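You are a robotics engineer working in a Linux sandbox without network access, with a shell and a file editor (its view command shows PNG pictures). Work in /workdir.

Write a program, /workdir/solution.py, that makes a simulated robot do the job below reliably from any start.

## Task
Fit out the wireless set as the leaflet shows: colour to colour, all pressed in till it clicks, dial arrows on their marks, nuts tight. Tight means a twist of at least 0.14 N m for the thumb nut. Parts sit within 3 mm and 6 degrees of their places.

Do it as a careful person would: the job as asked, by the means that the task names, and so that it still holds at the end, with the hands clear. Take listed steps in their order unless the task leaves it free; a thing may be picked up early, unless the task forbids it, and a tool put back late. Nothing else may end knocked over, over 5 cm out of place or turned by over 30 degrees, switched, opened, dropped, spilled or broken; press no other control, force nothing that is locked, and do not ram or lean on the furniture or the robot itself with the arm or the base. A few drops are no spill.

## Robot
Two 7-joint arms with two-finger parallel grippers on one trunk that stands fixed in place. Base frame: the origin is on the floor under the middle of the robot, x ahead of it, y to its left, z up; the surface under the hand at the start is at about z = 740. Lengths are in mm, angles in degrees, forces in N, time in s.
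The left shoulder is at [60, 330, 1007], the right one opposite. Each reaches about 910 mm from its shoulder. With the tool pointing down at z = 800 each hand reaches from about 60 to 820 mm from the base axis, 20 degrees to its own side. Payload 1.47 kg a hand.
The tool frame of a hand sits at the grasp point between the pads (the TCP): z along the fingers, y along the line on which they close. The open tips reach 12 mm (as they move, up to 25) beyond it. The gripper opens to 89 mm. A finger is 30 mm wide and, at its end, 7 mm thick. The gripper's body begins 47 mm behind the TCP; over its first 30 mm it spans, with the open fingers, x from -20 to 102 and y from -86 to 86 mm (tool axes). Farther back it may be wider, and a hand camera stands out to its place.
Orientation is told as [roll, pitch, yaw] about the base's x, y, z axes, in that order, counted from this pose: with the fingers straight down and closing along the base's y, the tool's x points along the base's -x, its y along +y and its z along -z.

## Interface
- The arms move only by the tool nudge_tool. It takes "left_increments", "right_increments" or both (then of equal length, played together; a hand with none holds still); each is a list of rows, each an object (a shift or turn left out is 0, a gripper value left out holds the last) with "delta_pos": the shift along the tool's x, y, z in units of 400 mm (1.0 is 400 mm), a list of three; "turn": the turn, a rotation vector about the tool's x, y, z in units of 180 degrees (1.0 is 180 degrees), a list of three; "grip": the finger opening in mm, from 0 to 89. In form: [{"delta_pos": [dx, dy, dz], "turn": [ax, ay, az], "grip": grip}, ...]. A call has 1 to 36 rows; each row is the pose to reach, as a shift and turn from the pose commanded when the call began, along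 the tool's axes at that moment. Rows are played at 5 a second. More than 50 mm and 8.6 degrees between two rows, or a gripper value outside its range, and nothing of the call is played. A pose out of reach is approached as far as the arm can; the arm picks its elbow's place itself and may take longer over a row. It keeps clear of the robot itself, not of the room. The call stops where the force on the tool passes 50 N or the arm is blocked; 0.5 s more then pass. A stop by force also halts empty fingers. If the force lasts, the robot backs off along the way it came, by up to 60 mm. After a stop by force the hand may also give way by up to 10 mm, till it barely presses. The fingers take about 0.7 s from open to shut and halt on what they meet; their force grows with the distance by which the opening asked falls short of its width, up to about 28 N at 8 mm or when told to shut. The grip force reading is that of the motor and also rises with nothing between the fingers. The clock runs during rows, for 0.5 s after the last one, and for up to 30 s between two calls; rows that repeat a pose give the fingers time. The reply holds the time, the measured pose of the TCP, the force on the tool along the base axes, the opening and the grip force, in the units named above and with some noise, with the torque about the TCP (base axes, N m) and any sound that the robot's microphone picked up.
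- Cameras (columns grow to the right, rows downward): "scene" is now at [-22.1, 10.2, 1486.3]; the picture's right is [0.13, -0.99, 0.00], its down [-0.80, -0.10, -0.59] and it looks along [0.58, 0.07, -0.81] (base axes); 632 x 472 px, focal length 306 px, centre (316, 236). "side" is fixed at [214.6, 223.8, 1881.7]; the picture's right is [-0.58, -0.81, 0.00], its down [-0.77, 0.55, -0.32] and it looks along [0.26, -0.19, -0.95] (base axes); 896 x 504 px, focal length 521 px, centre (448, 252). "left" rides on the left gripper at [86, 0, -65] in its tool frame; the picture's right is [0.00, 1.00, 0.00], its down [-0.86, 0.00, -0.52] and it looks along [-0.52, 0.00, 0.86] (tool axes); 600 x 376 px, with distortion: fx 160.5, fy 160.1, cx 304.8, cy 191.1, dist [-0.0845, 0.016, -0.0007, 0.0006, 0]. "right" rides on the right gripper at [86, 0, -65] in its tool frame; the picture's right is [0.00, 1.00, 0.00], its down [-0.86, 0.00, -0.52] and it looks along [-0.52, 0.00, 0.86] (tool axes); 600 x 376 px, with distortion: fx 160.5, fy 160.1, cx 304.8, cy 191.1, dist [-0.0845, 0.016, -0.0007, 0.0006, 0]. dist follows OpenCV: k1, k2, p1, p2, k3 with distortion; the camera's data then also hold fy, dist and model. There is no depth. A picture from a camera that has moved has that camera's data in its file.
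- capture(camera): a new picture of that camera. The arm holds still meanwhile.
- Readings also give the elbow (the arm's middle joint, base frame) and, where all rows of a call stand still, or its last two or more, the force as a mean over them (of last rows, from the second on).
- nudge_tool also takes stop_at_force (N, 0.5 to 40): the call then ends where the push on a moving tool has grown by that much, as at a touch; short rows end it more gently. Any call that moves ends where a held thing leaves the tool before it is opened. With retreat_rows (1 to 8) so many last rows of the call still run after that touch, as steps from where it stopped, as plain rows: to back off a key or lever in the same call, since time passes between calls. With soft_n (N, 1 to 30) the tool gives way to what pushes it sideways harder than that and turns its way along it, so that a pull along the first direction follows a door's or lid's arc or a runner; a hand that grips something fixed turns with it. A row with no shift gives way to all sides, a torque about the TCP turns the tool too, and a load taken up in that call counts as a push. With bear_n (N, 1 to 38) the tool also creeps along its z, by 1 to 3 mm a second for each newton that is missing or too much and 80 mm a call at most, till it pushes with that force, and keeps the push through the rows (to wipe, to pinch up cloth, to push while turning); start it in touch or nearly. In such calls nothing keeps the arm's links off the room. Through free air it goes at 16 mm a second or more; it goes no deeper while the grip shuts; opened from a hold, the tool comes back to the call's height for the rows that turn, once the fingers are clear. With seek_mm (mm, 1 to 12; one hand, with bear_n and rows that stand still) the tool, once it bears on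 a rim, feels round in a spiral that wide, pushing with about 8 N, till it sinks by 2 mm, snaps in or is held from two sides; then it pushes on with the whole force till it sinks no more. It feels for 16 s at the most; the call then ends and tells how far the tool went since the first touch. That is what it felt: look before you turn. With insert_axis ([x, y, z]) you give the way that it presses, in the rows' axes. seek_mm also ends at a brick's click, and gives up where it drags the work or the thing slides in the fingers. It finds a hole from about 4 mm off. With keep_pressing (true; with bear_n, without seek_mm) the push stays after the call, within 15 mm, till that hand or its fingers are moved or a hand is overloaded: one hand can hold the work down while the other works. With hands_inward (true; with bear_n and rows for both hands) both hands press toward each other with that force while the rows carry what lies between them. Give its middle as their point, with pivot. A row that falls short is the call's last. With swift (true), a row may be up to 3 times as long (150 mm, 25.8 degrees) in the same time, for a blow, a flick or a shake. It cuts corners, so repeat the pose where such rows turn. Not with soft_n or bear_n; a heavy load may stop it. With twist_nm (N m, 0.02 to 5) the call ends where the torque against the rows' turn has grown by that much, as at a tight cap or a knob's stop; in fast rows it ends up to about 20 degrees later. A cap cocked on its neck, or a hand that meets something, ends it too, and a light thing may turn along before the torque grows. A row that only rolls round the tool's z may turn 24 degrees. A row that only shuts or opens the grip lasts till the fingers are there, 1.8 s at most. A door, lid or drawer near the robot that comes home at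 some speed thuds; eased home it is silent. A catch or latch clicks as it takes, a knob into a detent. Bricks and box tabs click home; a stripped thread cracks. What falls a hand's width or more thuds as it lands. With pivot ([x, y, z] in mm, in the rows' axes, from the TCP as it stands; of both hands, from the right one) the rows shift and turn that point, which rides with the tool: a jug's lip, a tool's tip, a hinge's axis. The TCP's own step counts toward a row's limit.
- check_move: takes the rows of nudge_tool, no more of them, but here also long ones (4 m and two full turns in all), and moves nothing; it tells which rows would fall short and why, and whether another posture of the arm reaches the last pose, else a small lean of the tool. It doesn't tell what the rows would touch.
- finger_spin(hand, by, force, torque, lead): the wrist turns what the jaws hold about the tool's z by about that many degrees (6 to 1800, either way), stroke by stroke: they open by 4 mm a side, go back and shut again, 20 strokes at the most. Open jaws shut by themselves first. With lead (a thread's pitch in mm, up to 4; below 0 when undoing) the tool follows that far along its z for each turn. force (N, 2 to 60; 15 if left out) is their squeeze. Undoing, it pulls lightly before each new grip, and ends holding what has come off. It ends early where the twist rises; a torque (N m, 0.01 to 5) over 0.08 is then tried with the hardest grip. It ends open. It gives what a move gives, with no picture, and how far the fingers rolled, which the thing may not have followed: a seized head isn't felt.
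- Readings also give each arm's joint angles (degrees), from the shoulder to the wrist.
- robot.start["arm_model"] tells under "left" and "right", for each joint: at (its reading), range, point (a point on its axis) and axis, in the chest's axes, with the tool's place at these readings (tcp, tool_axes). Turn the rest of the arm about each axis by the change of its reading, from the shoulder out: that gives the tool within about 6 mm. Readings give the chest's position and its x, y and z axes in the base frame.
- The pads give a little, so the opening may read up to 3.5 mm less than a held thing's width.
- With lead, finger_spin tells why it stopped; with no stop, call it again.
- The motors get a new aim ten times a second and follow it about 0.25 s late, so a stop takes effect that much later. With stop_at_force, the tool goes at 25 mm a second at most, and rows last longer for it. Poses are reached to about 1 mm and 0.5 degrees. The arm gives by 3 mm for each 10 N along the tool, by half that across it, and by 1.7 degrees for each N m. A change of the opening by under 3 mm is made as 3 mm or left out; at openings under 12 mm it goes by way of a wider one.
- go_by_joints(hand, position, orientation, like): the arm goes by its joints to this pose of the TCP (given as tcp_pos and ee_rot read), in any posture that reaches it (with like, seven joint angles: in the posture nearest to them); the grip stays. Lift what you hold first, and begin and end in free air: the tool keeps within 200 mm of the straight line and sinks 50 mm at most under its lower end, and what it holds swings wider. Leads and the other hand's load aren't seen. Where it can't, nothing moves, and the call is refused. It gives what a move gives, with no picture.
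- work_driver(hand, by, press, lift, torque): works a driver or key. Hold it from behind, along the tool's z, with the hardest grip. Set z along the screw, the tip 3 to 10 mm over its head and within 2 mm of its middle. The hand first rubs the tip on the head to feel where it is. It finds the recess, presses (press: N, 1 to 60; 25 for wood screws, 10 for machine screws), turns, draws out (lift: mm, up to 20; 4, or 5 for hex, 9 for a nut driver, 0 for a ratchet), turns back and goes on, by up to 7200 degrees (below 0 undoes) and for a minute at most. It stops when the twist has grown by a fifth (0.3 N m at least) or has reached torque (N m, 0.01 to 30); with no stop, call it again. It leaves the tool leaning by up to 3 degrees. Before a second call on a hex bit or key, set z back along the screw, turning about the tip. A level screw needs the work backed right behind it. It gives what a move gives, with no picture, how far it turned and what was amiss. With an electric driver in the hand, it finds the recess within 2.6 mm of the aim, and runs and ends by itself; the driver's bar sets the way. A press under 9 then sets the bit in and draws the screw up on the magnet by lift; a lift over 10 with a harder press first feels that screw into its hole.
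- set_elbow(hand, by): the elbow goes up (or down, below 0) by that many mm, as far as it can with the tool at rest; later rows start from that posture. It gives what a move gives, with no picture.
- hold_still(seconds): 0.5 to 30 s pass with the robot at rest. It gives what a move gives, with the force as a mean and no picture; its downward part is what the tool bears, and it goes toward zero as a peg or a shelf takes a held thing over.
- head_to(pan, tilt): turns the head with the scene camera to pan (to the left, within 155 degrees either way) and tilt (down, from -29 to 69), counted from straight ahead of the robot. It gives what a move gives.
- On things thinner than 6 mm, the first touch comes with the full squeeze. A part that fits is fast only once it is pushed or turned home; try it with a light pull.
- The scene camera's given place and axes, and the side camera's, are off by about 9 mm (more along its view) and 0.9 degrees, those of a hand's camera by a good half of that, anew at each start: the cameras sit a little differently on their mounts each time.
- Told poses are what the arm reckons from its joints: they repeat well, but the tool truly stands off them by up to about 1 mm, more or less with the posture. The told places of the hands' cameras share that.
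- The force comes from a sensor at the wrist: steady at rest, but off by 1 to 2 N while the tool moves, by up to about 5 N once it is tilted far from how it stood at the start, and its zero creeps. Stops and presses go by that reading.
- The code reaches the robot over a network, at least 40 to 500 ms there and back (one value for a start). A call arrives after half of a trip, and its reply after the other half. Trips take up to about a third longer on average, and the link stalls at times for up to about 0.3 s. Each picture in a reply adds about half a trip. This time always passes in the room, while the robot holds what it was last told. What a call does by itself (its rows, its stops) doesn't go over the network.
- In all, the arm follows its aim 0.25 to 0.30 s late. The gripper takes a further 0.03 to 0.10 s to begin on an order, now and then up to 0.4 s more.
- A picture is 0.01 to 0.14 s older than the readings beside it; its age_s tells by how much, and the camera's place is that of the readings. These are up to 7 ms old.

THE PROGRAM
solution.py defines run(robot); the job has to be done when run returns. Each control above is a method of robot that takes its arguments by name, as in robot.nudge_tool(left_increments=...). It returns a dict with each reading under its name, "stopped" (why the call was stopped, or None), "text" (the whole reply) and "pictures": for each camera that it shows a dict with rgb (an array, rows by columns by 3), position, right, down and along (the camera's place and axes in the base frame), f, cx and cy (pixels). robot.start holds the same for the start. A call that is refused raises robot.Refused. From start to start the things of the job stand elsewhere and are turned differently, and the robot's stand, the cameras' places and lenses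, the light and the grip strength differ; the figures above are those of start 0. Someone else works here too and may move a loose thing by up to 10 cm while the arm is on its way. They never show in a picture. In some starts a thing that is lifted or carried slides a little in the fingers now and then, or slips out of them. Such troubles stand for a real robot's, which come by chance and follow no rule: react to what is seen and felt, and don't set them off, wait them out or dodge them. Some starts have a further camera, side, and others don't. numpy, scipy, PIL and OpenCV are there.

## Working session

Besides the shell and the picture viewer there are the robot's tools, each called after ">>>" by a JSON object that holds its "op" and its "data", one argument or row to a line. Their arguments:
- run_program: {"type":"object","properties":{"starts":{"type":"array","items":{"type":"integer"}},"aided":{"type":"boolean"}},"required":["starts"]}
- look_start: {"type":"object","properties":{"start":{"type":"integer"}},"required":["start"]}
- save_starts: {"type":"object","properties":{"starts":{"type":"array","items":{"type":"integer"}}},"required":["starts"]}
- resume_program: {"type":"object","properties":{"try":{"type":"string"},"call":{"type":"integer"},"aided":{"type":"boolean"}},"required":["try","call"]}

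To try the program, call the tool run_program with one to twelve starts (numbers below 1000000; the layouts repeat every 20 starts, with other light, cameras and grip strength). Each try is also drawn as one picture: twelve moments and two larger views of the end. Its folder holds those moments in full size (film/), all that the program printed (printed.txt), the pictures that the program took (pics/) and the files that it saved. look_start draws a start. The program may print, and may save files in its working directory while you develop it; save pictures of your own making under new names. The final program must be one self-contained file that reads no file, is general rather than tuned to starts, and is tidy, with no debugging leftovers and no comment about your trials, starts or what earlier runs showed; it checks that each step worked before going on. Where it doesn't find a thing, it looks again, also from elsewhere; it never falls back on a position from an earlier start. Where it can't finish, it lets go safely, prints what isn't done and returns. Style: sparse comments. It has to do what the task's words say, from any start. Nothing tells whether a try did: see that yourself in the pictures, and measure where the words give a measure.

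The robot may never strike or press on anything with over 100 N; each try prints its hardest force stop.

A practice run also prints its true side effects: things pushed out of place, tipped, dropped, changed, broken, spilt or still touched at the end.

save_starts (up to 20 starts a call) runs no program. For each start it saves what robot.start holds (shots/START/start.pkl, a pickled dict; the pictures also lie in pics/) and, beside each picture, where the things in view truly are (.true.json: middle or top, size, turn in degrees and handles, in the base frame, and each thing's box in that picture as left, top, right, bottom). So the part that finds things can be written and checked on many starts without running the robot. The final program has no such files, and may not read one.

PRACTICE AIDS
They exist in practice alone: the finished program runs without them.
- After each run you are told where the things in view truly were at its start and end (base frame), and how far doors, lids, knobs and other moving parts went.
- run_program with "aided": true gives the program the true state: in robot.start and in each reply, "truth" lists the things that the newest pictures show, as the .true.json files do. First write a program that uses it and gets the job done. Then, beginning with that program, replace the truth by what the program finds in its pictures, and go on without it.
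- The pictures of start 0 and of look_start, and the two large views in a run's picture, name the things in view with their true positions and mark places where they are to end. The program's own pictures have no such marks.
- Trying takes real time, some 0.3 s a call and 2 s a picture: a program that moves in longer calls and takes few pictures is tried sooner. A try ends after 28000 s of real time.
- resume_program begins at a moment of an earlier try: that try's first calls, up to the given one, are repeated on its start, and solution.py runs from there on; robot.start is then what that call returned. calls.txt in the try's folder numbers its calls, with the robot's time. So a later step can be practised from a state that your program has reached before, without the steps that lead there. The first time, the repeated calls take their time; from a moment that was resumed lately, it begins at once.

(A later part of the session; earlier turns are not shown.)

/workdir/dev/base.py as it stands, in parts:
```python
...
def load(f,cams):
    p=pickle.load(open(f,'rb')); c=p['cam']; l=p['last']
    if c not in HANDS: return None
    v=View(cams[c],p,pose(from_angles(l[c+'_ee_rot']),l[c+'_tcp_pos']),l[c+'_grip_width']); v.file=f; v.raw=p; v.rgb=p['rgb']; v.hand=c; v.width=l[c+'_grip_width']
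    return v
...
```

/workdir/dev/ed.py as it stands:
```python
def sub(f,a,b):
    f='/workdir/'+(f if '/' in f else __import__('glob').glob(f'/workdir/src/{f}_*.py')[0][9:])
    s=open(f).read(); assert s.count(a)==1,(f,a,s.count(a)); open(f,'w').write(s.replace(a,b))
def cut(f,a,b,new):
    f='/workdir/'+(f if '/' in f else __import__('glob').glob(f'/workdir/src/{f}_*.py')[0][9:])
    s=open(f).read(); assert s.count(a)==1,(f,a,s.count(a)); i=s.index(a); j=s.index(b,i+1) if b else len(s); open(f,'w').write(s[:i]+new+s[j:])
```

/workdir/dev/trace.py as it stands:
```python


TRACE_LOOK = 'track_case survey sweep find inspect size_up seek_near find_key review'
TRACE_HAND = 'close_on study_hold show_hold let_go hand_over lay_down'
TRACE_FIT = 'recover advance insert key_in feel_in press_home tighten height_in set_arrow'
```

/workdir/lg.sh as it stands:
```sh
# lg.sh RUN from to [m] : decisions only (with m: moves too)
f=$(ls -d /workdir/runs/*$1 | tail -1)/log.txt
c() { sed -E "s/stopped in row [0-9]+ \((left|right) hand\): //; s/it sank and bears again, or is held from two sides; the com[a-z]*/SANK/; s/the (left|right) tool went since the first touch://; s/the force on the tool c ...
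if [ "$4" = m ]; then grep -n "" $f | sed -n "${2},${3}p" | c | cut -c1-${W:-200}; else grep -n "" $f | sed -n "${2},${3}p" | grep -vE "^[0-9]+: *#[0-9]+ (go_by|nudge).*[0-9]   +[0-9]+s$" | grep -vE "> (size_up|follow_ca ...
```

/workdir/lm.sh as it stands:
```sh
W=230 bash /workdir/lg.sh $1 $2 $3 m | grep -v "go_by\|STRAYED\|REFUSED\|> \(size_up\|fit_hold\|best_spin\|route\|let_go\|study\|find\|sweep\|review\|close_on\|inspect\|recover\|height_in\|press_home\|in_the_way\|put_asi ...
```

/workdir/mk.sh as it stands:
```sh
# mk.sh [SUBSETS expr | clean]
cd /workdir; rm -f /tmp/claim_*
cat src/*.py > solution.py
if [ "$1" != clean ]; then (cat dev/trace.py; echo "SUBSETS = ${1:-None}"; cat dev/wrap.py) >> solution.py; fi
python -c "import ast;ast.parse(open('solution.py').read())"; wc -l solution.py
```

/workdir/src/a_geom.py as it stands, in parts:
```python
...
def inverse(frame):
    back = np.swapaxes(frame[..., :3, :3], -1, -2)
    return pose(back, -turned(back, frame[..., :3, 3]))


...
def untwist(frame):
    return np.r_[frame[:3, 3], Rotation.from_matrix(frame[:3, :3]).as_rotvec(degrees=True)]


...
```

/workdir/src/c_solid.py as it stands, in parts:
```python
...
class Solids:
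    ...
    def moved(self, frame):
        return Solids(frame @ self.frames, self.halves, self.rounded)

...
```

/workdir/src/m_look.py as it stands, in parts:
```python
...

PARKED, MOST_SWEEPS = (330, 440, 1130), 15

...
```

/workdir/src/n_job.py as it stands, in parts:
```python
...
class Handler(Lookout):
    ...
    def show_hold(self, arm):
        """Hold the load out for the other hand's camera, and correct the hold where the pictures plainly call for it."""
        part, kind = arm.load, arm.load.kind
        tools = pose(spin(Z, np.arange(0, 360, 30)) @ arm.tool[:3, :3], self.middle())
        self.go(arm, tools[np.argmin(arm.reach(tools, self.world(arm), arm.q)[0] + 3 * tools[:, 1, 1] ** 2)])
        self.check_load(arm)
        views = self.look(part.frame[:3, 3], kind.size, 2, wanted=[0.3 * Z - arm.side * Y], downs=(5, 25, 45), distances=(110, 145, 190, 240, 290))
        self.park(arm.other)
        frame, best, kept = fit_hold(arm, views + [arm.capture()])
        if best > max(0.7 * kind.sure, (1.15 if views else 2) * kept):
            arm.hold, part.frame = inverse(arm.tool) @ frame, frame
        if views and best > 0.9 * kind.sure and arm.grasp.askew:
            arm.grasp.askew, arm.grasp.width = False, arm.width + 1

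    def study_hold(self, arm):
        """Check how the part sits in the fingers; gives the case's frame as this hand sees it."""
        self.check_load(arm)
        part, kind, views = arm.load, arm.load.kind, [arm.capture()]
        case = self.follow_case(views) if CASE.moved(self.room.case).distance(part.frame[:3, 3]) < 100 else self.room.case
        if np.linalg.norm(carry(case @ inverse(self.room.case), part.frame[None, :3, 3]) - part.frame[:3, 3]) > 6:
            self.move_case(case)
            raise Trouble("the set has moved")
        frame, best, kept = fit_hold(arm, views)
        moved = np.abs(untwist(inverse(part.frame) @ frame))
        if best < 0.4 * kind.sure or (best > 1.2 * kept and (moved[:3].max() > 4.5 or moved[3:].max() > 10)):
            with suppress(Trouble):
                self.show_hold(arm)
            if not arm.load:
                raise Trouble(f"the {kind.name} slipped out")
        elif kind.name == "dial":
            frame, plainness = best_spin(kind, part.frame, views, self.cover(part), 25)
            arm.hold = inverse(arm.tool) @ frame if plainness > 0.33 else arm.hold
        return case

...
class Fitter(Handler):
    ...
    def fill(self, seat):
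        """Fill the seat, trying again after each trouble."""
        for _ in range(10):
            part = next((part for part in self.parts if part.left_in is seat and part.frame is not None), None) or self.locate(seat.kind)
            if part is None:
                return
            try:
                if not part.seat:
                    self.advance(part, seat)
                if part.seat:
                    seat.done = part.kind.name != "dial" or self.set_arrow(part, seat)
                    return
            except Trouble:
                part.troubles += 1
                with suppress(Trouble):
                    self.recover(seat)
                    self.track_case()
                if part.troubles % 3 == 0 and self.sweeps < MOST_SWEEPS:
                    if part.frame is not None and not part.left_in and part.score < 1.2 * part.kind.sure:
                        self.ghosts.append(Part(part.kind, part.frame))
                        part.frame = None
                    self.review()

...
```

```bash
cd /workdir && python dev/sm.py 016 | cut -c1-330; python - <<'EOF'
import json,glob
for n in (7,19,10):
    for f in glob.glob(f'/workdir/shots/{n}/pics/*.true.json'):
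        T=json.load(open(f)); T=T if isinstance(T,list) else T.get('things',T)
        c=[t for t in T if 'cream' in t['name']]
        if c: print(n,{k:v for k,v in c[0].items() if k!='box'}); break
EOF
for s in 707 719 710; do echo == $s; grep -n "cream" runs/016_start$s/log.txt | grep "< size_up\|< find \|TROUBLE\|> advance\|< seek" | cut -c1-190 | head -14; done
```

```text
700 nut:miss@383,lost@415; blueP:lost@980,h,rest; blueP:lost@1194,rv,rv; silverV:rest; silverV:rest; orangeV:rest {'STRAYED': 24, 'REFUSED': 2, '~ out of reach': 1} END 06:43:37 cpu 172 rss 600 t 3025.3
702 yellowP:h,slip@699,h; silverV:rest; blueV:rest; silverV:rest {'STRAYED': 6, '~ no clear way': 1, 'REFUSED': 2} END 06:18:13 cpu 113 rss 599 t 1933.0
703 dial:h,rest,miss@624,miss@678,miss@732,rv,cant@833,cant@861,cant@889,rv; redP:h,again@1103; redC:again@1384,again@1407; silverV:rest; blueV:rest; silverV:rest; orangeV:rest {'~ out of reach': 1, 'STRAYED': 8, 'REFUSED': 9} END 06:31:43 cpu 145 rss 597 t 2303.8
706 yellowP:h,again@820,again@851,notin@856,rest,rest,rest,h; silverV:rest; blueV:rest; silverV:rest; orangeV:reach@1598,rest {'STRAYED': 5, 'REFUSED': 16, '~ out of reach': 1} END 06:37:44 cpu 140 rss 600 t 2680.1
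707 yellowP:miss@809; blueP:moved@987,lost@1019,h,slip@1058,rv; silverV:rest; blueV:h,rest,notin@1882,rest,rest; silverV:rest; orangeV:slip@2187,rest {'REFUSED': 9, 'STRAYED': 9, '~ out of reach': 4} END 06:56:03 cpu 191 rss 599 t 3410.8
709 nut:h,again@235; silverV:reach@1040,rest; blueV:rest; silverV:rest; orangeV:rest {'STRAYED': 4, '~ out of reach': 4, 'REFUSED': 6} END 06:21:31 cpu 123 rss 600 t 1941.0
710 nut:rest; redP:noroom@698,rest; blueP:lost@875,h; creamC:miss@1082,lost@1114,reach@1138,rv,miss@1218,miss@1253,lost@1286,rv,h; silverV:rest,rest; blueV:rest; orangeV:rest {'STRAYED': 7, 'REFUSED': 2, '~ out of reach': 1} END 06:44:13 cpu 144 rss 600 t 2505.8
711 blueP:h,again@766; silverV:rest; blueV:rest; silverV:rest; orangeV:rest {'~ out of reach': 1, 'STRAYED': 8, 'REFUSED': 7} END 06:20:03 cpu 108 rss 600 t 1873.3
712 link:again@150,again@171; silverV:rest,press,press,loose@1551; blueV:rest; silverV:rest; orangeV:rest {'REFUSED': 4, 'STRAYED': 8, '~ out of reach': 1, '~ no clear way': 1} END 06:38:40 cpu 135 rss 597 t 2445.6
714 nut:again@182,slip@188,again@266,again@287,notin@293,rest,again@379,again@398,notin@404,rest,again@487,again@506,notin@512,rest,rv,lost@636,rv,again@758,again@778,notin@784,rest,rv,again@935,again@954,notin@960,rest,again@1065,again@1097,notin@1103,rest,miss@1159,rv,lost@1260,rv; silverV:rest,press,press,loose@2320,notin@261
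717 knob:again@523,again@550,press; redP:rv,rv,rv; creamC:miss@1146,h; silverV:moved@1258,rest; blueV:rest; silverV:rest; orangeV:rest,rv,rv,rv {'STRAYED': 9, 'REFUSED': 2} END 06:37:22 cpu 152 rss 581 t 2667.1
719 link:moved@98; blueP:noroom@722,rest; creamC:moved@945,lost@983,lost@1019,rv,h; silverV:rest,rest; blueV:rest; silverV:notin@1690,rest,notin@2007,rest; orangeV:rest {'~ out of reach': 2, 'STRAYED': 10, 'REFUSED': 2} END 07:14:32 cpu 156 rss 600 t 3380.8
7 {'name': 'cream coil', 'centre': [568.0, -35.0, 784.0], 'size': [19.0, 56.0, 81.0], 'yaw': -92.0, 'tilt': 0, 'foot_top_z': [744.0, 825.0]}
19 {'name': 'cream coil', 'centre': [622.0, -74.0, 776.0], 'size': [19.0, 56.0, 81.0], 'yaw': 89.0, 'tilt': 30, 'foot_top_z': [736.0, 815.0]}
10 {'name': 'cream coil', 'centre': [647.0, -194.0, 772.0], 'size': [19.0, 56.0, 81.0], 'yaw': -107.0, 'tilt': 39, 'foot_top_z': [735.0, 809.0]}
== 707
93:  < size_up False <cream coil [644.4 646.5 782.7] z[-23 -14  96] x2 s=0.26 | T-off [ -76.4 -682.5    1.3] yaw=-92.0 tilt=0> cpu 1.0
110:   < find  [<cream coil None s=0.26 >] cpu 1.5
111:  < seek_near  <cream coil None s=0.26 > cpu 2.2
113: ! inspect TROUBLE the cream coil was not where it had been seen
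185:  < find  [<yellow plug [607.6 432.3 749.1] z[ 99 -13   2] x76 s=0.51 | T-off [-0.6  1.7 -2.1] yaw=81.0 tilt=89> <cream coil [569.4 -36.6 797.5] z[  0   0 100] x90 s=0.37 | T-off [ -1.4 
222:  < size_up True <cream coil [569.2 -34.9 797.5] z[  0   0 100] x-93 s=0.42 | T-off [ -1.2  -1.1 -13.5] yaw=-92.0 tilt=0> cpu 0.7
1126: < size_up True <cream coil [569.1 -35.5 797.5] z[  0   0 100] x-92 s=0.42 | T-off [ -0.1   0.5 -13.5] yaw=-92.0 tilt=0> cpu 0.6
1292:  < size_up True <cream coil [569.1 -36.1 797.5] z[  0   0 100] x87 s=0.54 | T-off [ -0.1   1.1 -13.5] yaw=-92.0 tilt=0> cpu 0.4
1392:> advance <cream coil [569.1 -36.1 797.5] z[  0   0 100] x87 s=0.54 | T-off [ -0.1   1.1 -13.5] yaw=-92.0 tilt=0> seat cream coil
1401:  < size_up False <cream coil [569.1 -36.1 797.5] z[  0   0 100] x87 s=0.34 | T-off [ -0.1   1.1 -13.5] yaw=-92.0 tilt=0> cpu 0.8
1407:  < size_up False <cream coil [569.1 -36.1 797.5] z[  0   0 100] x87 s=0.36 | T-off [ -0.1   1.1 -13.5] yaw=-92.0 tilt=0> cpu 1.2
1416:   < find  [<cream coil [568.9 -36.5 797.5] z[  0   0 100] x88 s=0.43 | T-off [  0.1   1.5 -13.5] yaw=-92.0 tilt=0>] cpu 0.9
1417:  < seek_near  <cream coil [568.9 -36.5 797.5] z[  0   0 100] x88 s=0.43 | T-off [  0.1   1.5 -13.5] yaw=-92.0 tilt=0> cpu 1.5
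== 719
76:  < size_up True <cream coil [792.1 286.6 781.8] z[-31 -34  89] x-1 s=0.42 | T-off [-170.1 -360.6   -5.8] yaw=89.0 tilt=30> cpu 0.8
911:> advance <cream coil [792.1 286.6 781.8] z[-31 -34  89] x-1 s=0.42 | T-off [-170.1 -361.6   -6.8] yaw=88.0 tilt=30> seat cream coil
924:  < size_up False <cream coil [792.1 286.6 781.8] z[-31 -34  89] x-1 s=0.29 | T-off [-170.1 -361.6   -6.8] yaw=88.0 tilt=30> cpu 0.6
931:  < size_up True <cream coil [802.3 281.6 781.5] z[  0   0 100] x1 s=0.41 | T-off [-180.3 -356.6   -6.5] yaw=88.0 tilt=30> cpu 0.8
944: ! close_on TROUBLE the cream coil has moved
945:! advance TROUBLE the cream coil has moved
956:> advance <cream coil [802.3 281.6 781.5] z[  0   0 100] x1 s=0.41 | T-off [-180.3 -356.6   -6.5] yaw=88.0 tilt=30> seat cream coil
967:  < size_up False <cream coil [802.3 281.6 781.5] z[  0   0 100] x1 s=0.21 | T-off [-180.3 -356.6   -6.5] yaw=88.0 tilt=30> cpu 0.7
979:   < find  [<cream coil [678.2 142.8 859.5] z[  0   0 100] x2 s=0.34 | T-off [ -56.2 -217.8  -84.5] yaw=88.0 tilt=30>] cpu 1.8
980:  < seek_near  <cream coil [678.2 142.8 859.5] z[  0   0 100] x2 s=0.34 | T-off [ -56.2 -217.8  -84.5] yaw=88.0 tilt=30> cpu 2.5
982: ! inspect TROUBLE the cream coil was not where it had been seen
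983:! advance TROUBLE the cream coil was not where it had been seen
993:> advance <cream coil [678.2 142.8 859.5] z[  0   0 100] x2 s=0.34 | T-off [ -56.2 -217.8  -84.5] yaw=88.0 tilt=30> seat cream coil
1001:  < size_up False <cream coil [678.2 142.8 859.5] z[  0   0 100] x2 s=0.27 | T-off [ -56.2 -217.8  -84.5] yaw=88.0 tilt=30> cpu 1.2
== 710
1059:> advance <cream coil [ 649.9 -185.6  784. ] z[-10  39  91] x77 s=0.58 | T-off [ -1.9  -8.4 -12. ] yaw=-105.0 tilt=39> seat cream coil
1068:  < size_up True <cream coil [ 648.1 -191.4  784.9] z[14 61 78] x111 s=0.53 | T-off [ -0.1  -2.6 -12.9] yaw=-105.0 tilt=39> cpu 0.8
1081: ! close_on TROUBLE the cream coil was not caught
1082:! advance TROUBLE the cream coil was not caught
1093:> advance <cream coil [ 648.1 -191.4  784.9] z[14 61 78] x111 s=0.53 | T-off [-38.1  -3.6 -14.9] yaw=-93.0 tilt=44> seat cream coil
1101:  < size_up False <cream coil [ 648.1 -191.4  784.9] z[14 61 78] x111 s=0.20 | T-off [-38.1  -3.6 -14.9] yaw=-93.0 tilt=44> cpu 0.8
1110:   < find  [<cream coil [ 609.8 -189.1  781.5] z[  0   0 100] x71 s=0.47 | T-off [  0.2  -5.9 -11.5] yaw=-93.0 tilt=44>] cpu 0.3
1111:  < seek_near  <cream coil [ 609.8 -189.1  781.5] z[  0   0 100] x71 s=0.47 | T-off [  0.2  -5.9 -11.5] yaw=-93.0 tilt=44> cpu 0.7
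1113: ! inspect TROUBLE the cream coil was not where it had been seen
1114:! advance TROUBLE the cream coil was not where it had been seen
1122:> advance <cream coil [ 609.8 -189.1  781.5] z[  0   0 100] x71 s=0.47 | T-off [  0.2  -5.9 -11.5] yaw=-93.0 tilt=44> seat cream coil
1131:  < size_up True <cream coil [ 612.3 -190.2  784.5] z[ 4 66 75] x117 s=0.52 | T-off [ -2.3  -4.8 -14.5] yaw=-93.0 tilt=44> cpu 0.8
1185: < size_up True <cream coil [ 609.6 -192.1  787.1] z[-56  43  70] x-67 s=0.53 | T-off [  0.4  -2.9 -17.1] yaw=-93.0 tilt=44> cpu 0.8
1197:> advance <cream coil [ 609.6 -192.1  787.1] z[-56  43  70] x-67 s=0.53 | T-off [  0.4  -2.9 -17.1] yaw=-93.0 tilt=44> seat cream coil
```

```bash
cd /workdir && C=185 bash lm.sh 016_start706 770 1000 "s/xx//" | grep -v "^[0-9]*: *#.*\] g [0-9.]* *$" | head -90
```

```text
776: < hand_over  left
777: > insert right <yellow plug [425 33.6 985.6] z[16 -95 25] x25 s=0.63 | T-off [-2 2.4 -0.6] yaw=36.0 tilt=56> seat yellow plug arr(24, 4, 4)
783:   < fit_hold [[557.9 -41.8 862.6] z[-19 6 98] x116 0.41 0.25]
786:  > feel_in right <yellow plug [557.6 -41.2 862.2] z[0 0 100] x117 s=0.63 | T-off [-0.6 -0.8 -2.2] yaw=106.0 tilt=19> seat yellow plug [557 -40.9 839.2] z[0 0 100] x117 0
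788:   #587 r t=1433 [559.2 -49.4 862.7] [-0 -1 -17] F [0.9 -1 1.2] g 13.6 {bear_n: 12, seek_mm: 3}  SANK [ [1.0, -8.2, -7.4]]
789:  < feel_in False right <yellow plug [559.5 -49.7 833.7] z[-1 1 100] x117 s=0.63 | T-off [2.5 -1.3 1.3] yaw=103.0 tilt=32>
791:  > show_hold right <yellow plug [559.4 -49.7 862 ] z[-1 1 100] x117 s=0.63 | T-off [1.6 -0.3 1 ] yaw=103.0 tilt=32>
799:   < fit_hold [[434.8 58.2 962.7] z[-41 14 90] x114 0.36 0.28]
800:  < show_hold  right <yellow plug [430.4 59.7 960.8] z[-1 1 100] x117 s=0.63 | T-off [2.6 -0.7 1.2] yaw=103.0 tilt=32>
805:   < fit_hold [[559 -44.5 863.3] z[-29 32 90] x84 0.38 0.14]
806:   > show_hold right <yellow plug [556 -41.3 861.9] z[0 0 100] x87 s=0.63 | T-off [2 -1.7 1.1] yaw=73.0 tilt=31>
812:    < fit_hold [[434.5 55.9 962.3] z[-29 31 90] x84 0.30 0.17]
813:   < show_hold  right <yellow plug [431.4 59.9 960.7] z[0 0 100] x87 s=0.63 | T-off [1.6 -1.9 1.3] yaw=73.0 tilt=31>
818:  > feel_in right <yellow plug [557.3 -40.2 862.5] z[0 0 100] x57 s=0.63 | T-off [0.7 -1.8 1.5] yaw=43.0 tilt=31> seat yellow plug [556.9 -40.7 839.2] z[0 0 100] x57 1
820:   #612 r t=1488 [556.8 -50.6 857.6] [0 -0 -78] F [0 -1.4 0.6] g 13.6 {bear_n: 12, seek_mm: 4}  SANK [ [-0.7, -10.3, -10.3]]
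821:  < feel_in False right <yellow plug [556.8 -50.6 828.6] z[0 0 100] x56 s=0.63 | T-off [1.2 -3.4 3.4] yaw=37.0 tilt=45>
823:  > show_hold right <yellow plug [556.6 -50.2 862.7] z[0 0 100] x56 s=0.63 | T-off [1.4 -3.8 3.3] yaw=37.0 tilt=45>
829:   < fit_hold [[435.2 55 965.3] z[-47 53 71] x77 0.25 0.09]
830:  < show_hold  right <yellow plug [431 59.9 961.4] z[0 0 100] x86 s=0.63 | T-off [3 -2.9 3.6] yaw=67.0 tilt=45>
835:   < fit_hold [[552.2 -33.6 863.7] z[33 -63 70] x62 0.31 0.12]
836:   > show_hold right <yellow plug [556.3 -41.6 861.9] z[0 0 100] x72 s=0.63 | T-off [1.7 -3.4 4.1] yaw=53.0 tilt=45>
843:    < fit_hold [[436.9 55.8 963.8] z[-59 38 71] x93 0.22 0.09]
844:   < show_hold  right <yellow plug [431.1 59.8 961.1] z[0 0 100] x102 s=0.63 | T-off [2.9 -2.8 2.9] yaw=83.0 tilt=45>
849:  > feel_in right <yellow plug [557.4 -40 862.5] z[0 0 100] x87 s=0.63 | T-off [2.6 -3 3.5] yaw=68.0 tilt=45> seat yellow plug [556.8 -40.6 839.2] z[0 0 100] x87 2
851:   #636 r t=1532 [558 -48.3 858.9] [-0 -1 -48] F [-0.2 -1.4 0.9] g 13.6 {bear_n: 12, seek_mm: 5}  SANK [ [0.8, -8.1, -6.6]]
852:  < feel_in False right <yellow plug [558.1 -48.7 829.9] z[0 1 100] x87 s=0.63 | T-off [2.9 -3.3 4.1] yaw=67.0 tilt=46>
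854:  ~ the yellow plug did not go in
855: ! insert TROUBLE the yellow plug did not go in
856:! advance TROUBLE the yellow plug did not go in
859: > show_hold right <yellow plug [558.4 -47.8 888.2] z[0 1 100] x87 s=0.63 | T-off [2.6 -3.2 3.8] yaw=67.0 tilt=46>
865:  < fit_hold [[436.3 53.9 964.3] z[-48 53 70] x77 0.21 0.08]
866: < show_hold  right <yellow plug [431.4 58.9 960.4] z[0 1 100] x87 s=0.63 | T-off [3.6 -2.9 4.6] yaw=67.0 tilt=46>
867: > lay_down right <yellow plug [431.4 58.9 960.4] z[0 1 100] x87 s=0.63 | T-off [3.6 -2.9 4.6] yaw=67.0 tilt=46> arr(240, 4, 4)
868:  ~ there is no room for the hand
869: ! lay_down TROUBLE there is no room for the hand
870: > lay_down right <yellow plug [431.4 58.9 960.4] z[0 1 100] x87 s=0.63 | T-off [3.6 -2.9 4.6] yaw=67.0 tilt=46> arr(960, 4, 4)
871:  ~ there is no room for the hand
872: ! lay_down TROUBLE there is no room for the hand
873: > lay_down right <yellow plug [431.4 58.9 960.4] z[0 1 100] x87 s=0.63 | T-off [3.6 -2.9 4.6] yaw=67.0 tilt=46> arr(768, 4, 4)
879:   < fit_hold [[465.6 -238.4 803.7] z[0 -57 82] x39 0.30 0.09]
880:   > show_hold right <yellow plug [465.6 -234.4 807.1] z[0 -87 50] x27 s=0.63 | T-off [-0.6 -4.6 -1.1] yaw=34.0 tilt=14>
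887:    < fit_hold [[422.4 75.4 971 ] z[12 -21 97] x74 0.33 0.20]
888:   < show_hold  right <yellow plug [419.8 80.3 975.1] z[43 -75 50] x56 s=0.63 | T-off [2.2 -4.3 -1.1] yaw=64.0 tilt=14>
894:  #662 r t=1582 [466.5 -260 790.3] [1 60 -88] F [0.1 -1.3 0.9] g 13.6 {saf: 4}  FORCE asked;  
900: < lay_down  right
901: > seek_near <yellow plug None s=0.63 > [465.8 -234.8 767.1]
909: < seek_near  <yellow plug [466.9 -254.9 762.9] z[0 -100 2] x-89 s=0.51 | T-off [-0.9 0.9 0.1] yaw=0.0 tilt=89>
911:> track_case
915:< track_case 
916:> advance <yellow plug [466.9 -254.9 762.9] z[0 -100 2] x-89 s=0.51 | T-off [-0.9 0.9 0.1] yaw=0.0 tilt=89> seat yellow plug
926:  < size_up True <yellow plug [466.3 -254.3 762.9] z[-2 -100 2] x-89 s=0.57 | T-off [-0.3 0.3 0.1] yaw=0.0 tilt=89>
927: < inspect [v683 v686 v690] <yellow plug [466.3 -254.3 762.9] z[-2 -100 2] x-89 s=0.57 | T-off [-0.3 0.3 0.1] yaw=0.0 tilt=89>
929: < route move 7.5 [grip right w14 [-21.5 0 -15 ] z[100 0 0] x-10, grip left w14 [0 -0 29] z[0 0 -100] x-75] -> [556.5 -41.1 839.2] z[0 0 100] x118 SEAT
933:  #694 r t=1640 [466.4 -238.9 784.4] [-0 1 89] g 34.4 {saf: 7}  
938: > hand_over right <yellow plug [466.6 -254 817.8] z[-2 -100 2] x-83 s=0.57 | T-off [0.4 -0 -0.8] yaw=-1.0 tilt=89> grip left w14 [0 -0 29] z[0 0 -100] x-75
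945:   < fit_hold [[478.3 65.1 946.8] z[35 38 85] x71 0.64 0.60]
950:   #707 l t=1663 [488.6 76.3 971.2] [27 -18 169] F [-1 -0.8 -0.4] g 33.9 {saf: 7}  
960: < hand_over  right
961: > insert left <yellow plug [477.9 64.9 947 ] z[36 40 85] x72 s=0.57 | T-off [1.1 -0.9 -1 ] yaw=-173.0 tilt=33> seat yellow plug arr(24, 4, 4)
966:   < fit_hold [[555.3 -41.1 859.2] z[-1 1 100] x58 0.65 0.62]
969:  > feel_in left <yellow plug [558.4 -41 862.4] z[0 0 100] x58 s=0.57 | T-off [-0.4 -0 -0.4] yaw=-179.0 tilt=1> seat yellow plug [558.3 -40.5 839.2] z[0 0 100] x58 0
971:   #719 l t=1700 [557.5 -39.7 870.6] [0 -0 163] F [-2.5 -1.5 9.1] g 13.6 {bear_n: 12, seek_mm: 3}  [ [-0.7, 1.1, -5.1]]
972:  < feel_in True left <yellow plug [557.4 -39.8 841.6] z[0 0 100] x58 s=0.57 | T-off [-0.4 -0.2 1.4] yaw=177.0 tilt=2>
973:  > push 42
975:   #721 l t=1704 [557.7 -40 865.4] [0 0 162] F [-1.4 -2.7 16.5] g 13.6 [heard: snap]
977:  < push 5.20
978: < insert True left <yellow plug [557.9 -40.4 836.5] z[0 0 100] x57 s=0.57 | T-off [-0.9 -0.6 1.5] yaw=177.0 tilt=2>
984:< advance  <yellow plug [556.5 -41.1 839.2] z[0 0 100] x88 s=0.57 | T-off [0.5 0.1 -1.2] yaw=177.0 tilt=2>
985:> advance <blue plug [313.2 373.8 746.9] z[98 22 2] x83 s=0.63 | T-off [-1.2 0.2 0.1] yaw=-168.0 tilt=89> seat blue plug
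996:  < size_up True <blue plug [314.4 374.6 746.9] z[98 21 2] x82 s=0.66 | T-off [-2.4 -0.6 0.1] yaw=-168.0 tilt=89>
997: < inspect [v729 v732 v736] <blue plug [314.4 374.6 746.9] z[98 21 2] x82 s=0.66 | T-off [-2.4 -0.6 0.1] yaw=-168.0 tilt=89>
999: < route move 8.7 [grip left w14 [-24.3 1.2 9.8] z[87 -4 -50] x-3] -> [558 -6.2 839.2] z[0 0 100] x-30 SEAT
```

```bash
cd /workdir && cat > /tmp/e7.py <<'EOF'
exec(open('/workdir/dev/ed.py').read())
sub('n',"if best > max(0.7 * kind.sure, (1.15 if views else 2) * kept):","if best > max(0.35 * kind.sure, 2 * kept) or (views and best > max(0.7 * kind.sure, 1.15 * kept)):")
sub('n',"moved = np.abs(untwist(inverse(part.frame) @ frame))\n        if best < 0.4 * kind.sure or (best > 1.2 * kept and (moved[:3].max() > 4.5 or moved[3:].max() > 10)):",
 "slid, tilted = np.linalg.norm(untwist(inverse(part.frame) @ frame).reshape(2, 3), axis=1)\n        if best < 0.4 * kind.sure or (best > 1.2 * kept and (slid > 4.5 or tilted > 10)):")
sub('n',"for _ in range(10):\n            part = next","for _ in range(15):\n            part = next")
sub('m',"(330, 440, 1130), 15","(330, 440, 1130), 20")
EOF
python /tmp/e7.py; C=200 bash lm.sh 016_start707 1020 1064 "s/xx//" | head -50;  echo; C=200 bash lm.sh 016_start707 2160 2215 "s/xx//" | head -40
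```

```text
1022:> track_case
1027:< track_case 
1028:> advance <blue plug [600.2 768.8 746.9] z[-16 99 2] x108 s=0.64 | T-off [-0.2 0.2 0.1] yaw=-165.0 tilt=89> seat blue plug
1038:  < size_up True <blue plug [599.7 768.9 746.9] z[-16 99 2] x45 s=0.62 | T-off [0.3 0.1 0.1] yaw=-165.0 tilt=89>
1040:  < size_up True <silver valve [530.3 752.9 759.1] z[-97 -22 13] x-173 s=0.42 | T-off [-208.3 -80.9 6.9] yaw=124.0 tilt=102>
1041: < inspect [v770 v774 v777] <blue plug [599.7 768.9 746.9] z[-16 99 2] x45 s=0.62 | T-off [0.3 0.1 0.1] yaw=-165.0 tilt=89>
1043: < route move 12.2 [grip left w14 [-21.5 -0.5 -15 ] z[100 2 0] x-17, grip right w14 [2.9 -0.7 31.7] z[-25 6 -97] x166] -> [420.5 324.6 839.2] z[0 0 100] x-106 SEAT
1047:  #781 l t=1779 [601.5 757.3 790.1] [0 -1 99] F [-1.2 0 -1 ] g 20.1
1048:  #782 l t=1781 [602.4 753.6 768 ] [0 -1 99] F [-1.1 0 -1.1] g 20.1 {saf: 7}  
1049:  #783 l t=1782 [602.4 753.8 768.4] [0 -1 99] F [-1.2 0.2 -1 ] g 13.3
1051: #784 l t=1784 [602.6 753.9 780.6] [0 -1 99] F [-1.2 -0.1 -1.1] g 13.3
1052: #785 l t=1786 [602.4 754.1 823.1] [0 -1 99] F [-1 0.2 -0.8] g 13.3
1053: > hand_over left <blue plug [599.8 769.3 801.9] z[-16 99 2] x49 s=0.62 | T-off [0.2 0.7 -0.9] yaw=-166.0 tilt=89> grip right w14 [2.9 -0.7 31.7] z[-25 6 -97] x166
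1056:  ~ the left arm was stopped: stopped (left hand): the held thing left the tool; the commanded pose is n
1057: ! hand_over TROUBLE the left arm was stopped: stopped (left hand): the held thing left the tool; the commanded pose is now the measured one
1058:! advance TROUBLE the left arm was stopped: stopped (left hand): the held thing left the tool; the commanded pose is now the measured one
1060: ~ the blue plug slipped out
1061: > seek_near <blue plug None s=0.62 > [521.5 807.1 901.6]
1062:  #787 l t=1790 [533.8 795.5 929 ] [-10 2 141] F [-1.4 0 -1.2] g 88.7

2160:< advance  <silver valve [573.3 184.4 867 ] z[0 0 100] x180 s=0.54 | T-off [0.7 180.6 -3 ] yaw=-91.0 tilt=0>
2161:> advance <orange valve [444.1 687.7 759.1] z[93 36 13] x21 s=0.46 > seat orange valve
2163:  #1569 l t=3200 [589.1 179.7 943.8] [0 -15 163] F [0 0.5 -1 ] g 88.7
2171:  < size_up True <orange valve [443.9 687.3 759.1] z[93 34 13] x21 s=0.48 >
2172: < inspect [v1572 v1575 v1578] <orange valve [443.9 687.3 759.1] z[93 34 13] x21 s=0.48 >
2176: < route move 5.8 [grip left w44 [-8.2 0 35.8] z[87 0 -50] x-0] -> [414.4 574.3 804 ] z[0 0 100] x-60 REST
2180:  #1582 l t=3225 [484.6 702.8 792.9] [0 -22 -160] g 54.1
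2181:  #1583 l t=3227 [476.3 699.9 771.6] [0 -22 -160] F [0.1 0.6 -1.1] g 54.1 {saf: 7}  
2182:  #1584 l t=3229 [476.5 699.8 771.9] [0 -22 -160] g 42.8
2184: #1585 l t=3230 [476.1 699.8 783.8] [0 -22 -160] F [0 0.5 -1.4] g 42.8
2185: #1586 l t=3232 [476.6 699.4 826.7] [0 -22 -160] F [0 0.5 -1.1] g 8.0  the held thing left the tool 
2186: ~ the left hand was stopped: the held thing left the tool; the commanded
2187:! advance TROUBLE the left hand was stopped: the held thing left the tool; the commanded pose is now the measured one
2189: ~ the orange valve slipped out
2190: > seek_near <orange valve None s=0.48 > [444.3 687.7 813.9]
2191:  #1587 l t=3234 [476.5 699.7 826.6] [0 -22 -160] F [0.1 0.4 -1.1] g 88.7
2198: < seek_near  <orange valve [441.4 691.5 759.1] z[94 33 13] x20 s=0.50 >
2200:> track_case
2207:< track_case 
2208:> advance <orange valve [441.4 691.5 759.1] z[94 33 13] x20 s=0.50 > seat orange valve
```

```bash
cd /workdir && bash mk.sh && cat fakeall.sh && time bash fakeall.sh 0 2 9 15 2>&1 | cut -c1-250
```

```text
2676 solution.py
export OMP_NUM_THREADS=1
cd /workdir; echo $@ | tr ' ' '\n' | xargs -P2 -I{} sh -c 'python dev/fake.py {} > /tmp/fake{}.out 2>&1'
for n in $@; do echo "$n $(tail -1 /tmp/fake$n/log.txt | cut -d' ' -f3-9) | $(cat /tmp/fake$n.out | tr '\n' ' ' | sed 's/Not done: //g' | cut -c1-300) | $(grep -h "~ \|FAKE" /tmp/fake$n/log.txt | sed 's/^ *//; s/UNREACHED.*//; s/~ //' | cut -c1-34 | sort | uniq -c | tr -s ' ' | tr '\n' ';')"; done
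0 cpu 61 rss 232 t 1986.2061774888653 | blue plug  | 
2 cpu 50 rss 229 t 1468.1908235929286 |  | 
9 cpu 61 rss 229 t 1583.9921578951482 |  |  3 FAKE ; 1 the left arm did not get there;
15 cpu 57 rss 218 t 1557.323273896873 |  |  1 FAKE ; 1 out of reach; 1 the way is too winding;
real	2m14.368s
user	3m47.805s
sys	0m2.382s
```

```bash
cd /workdir && mkdir -p dev/src_bak7 && cp src/*.py dev/src_bak7/ && bash mk.sh
```

```text
2676 solution.py
```

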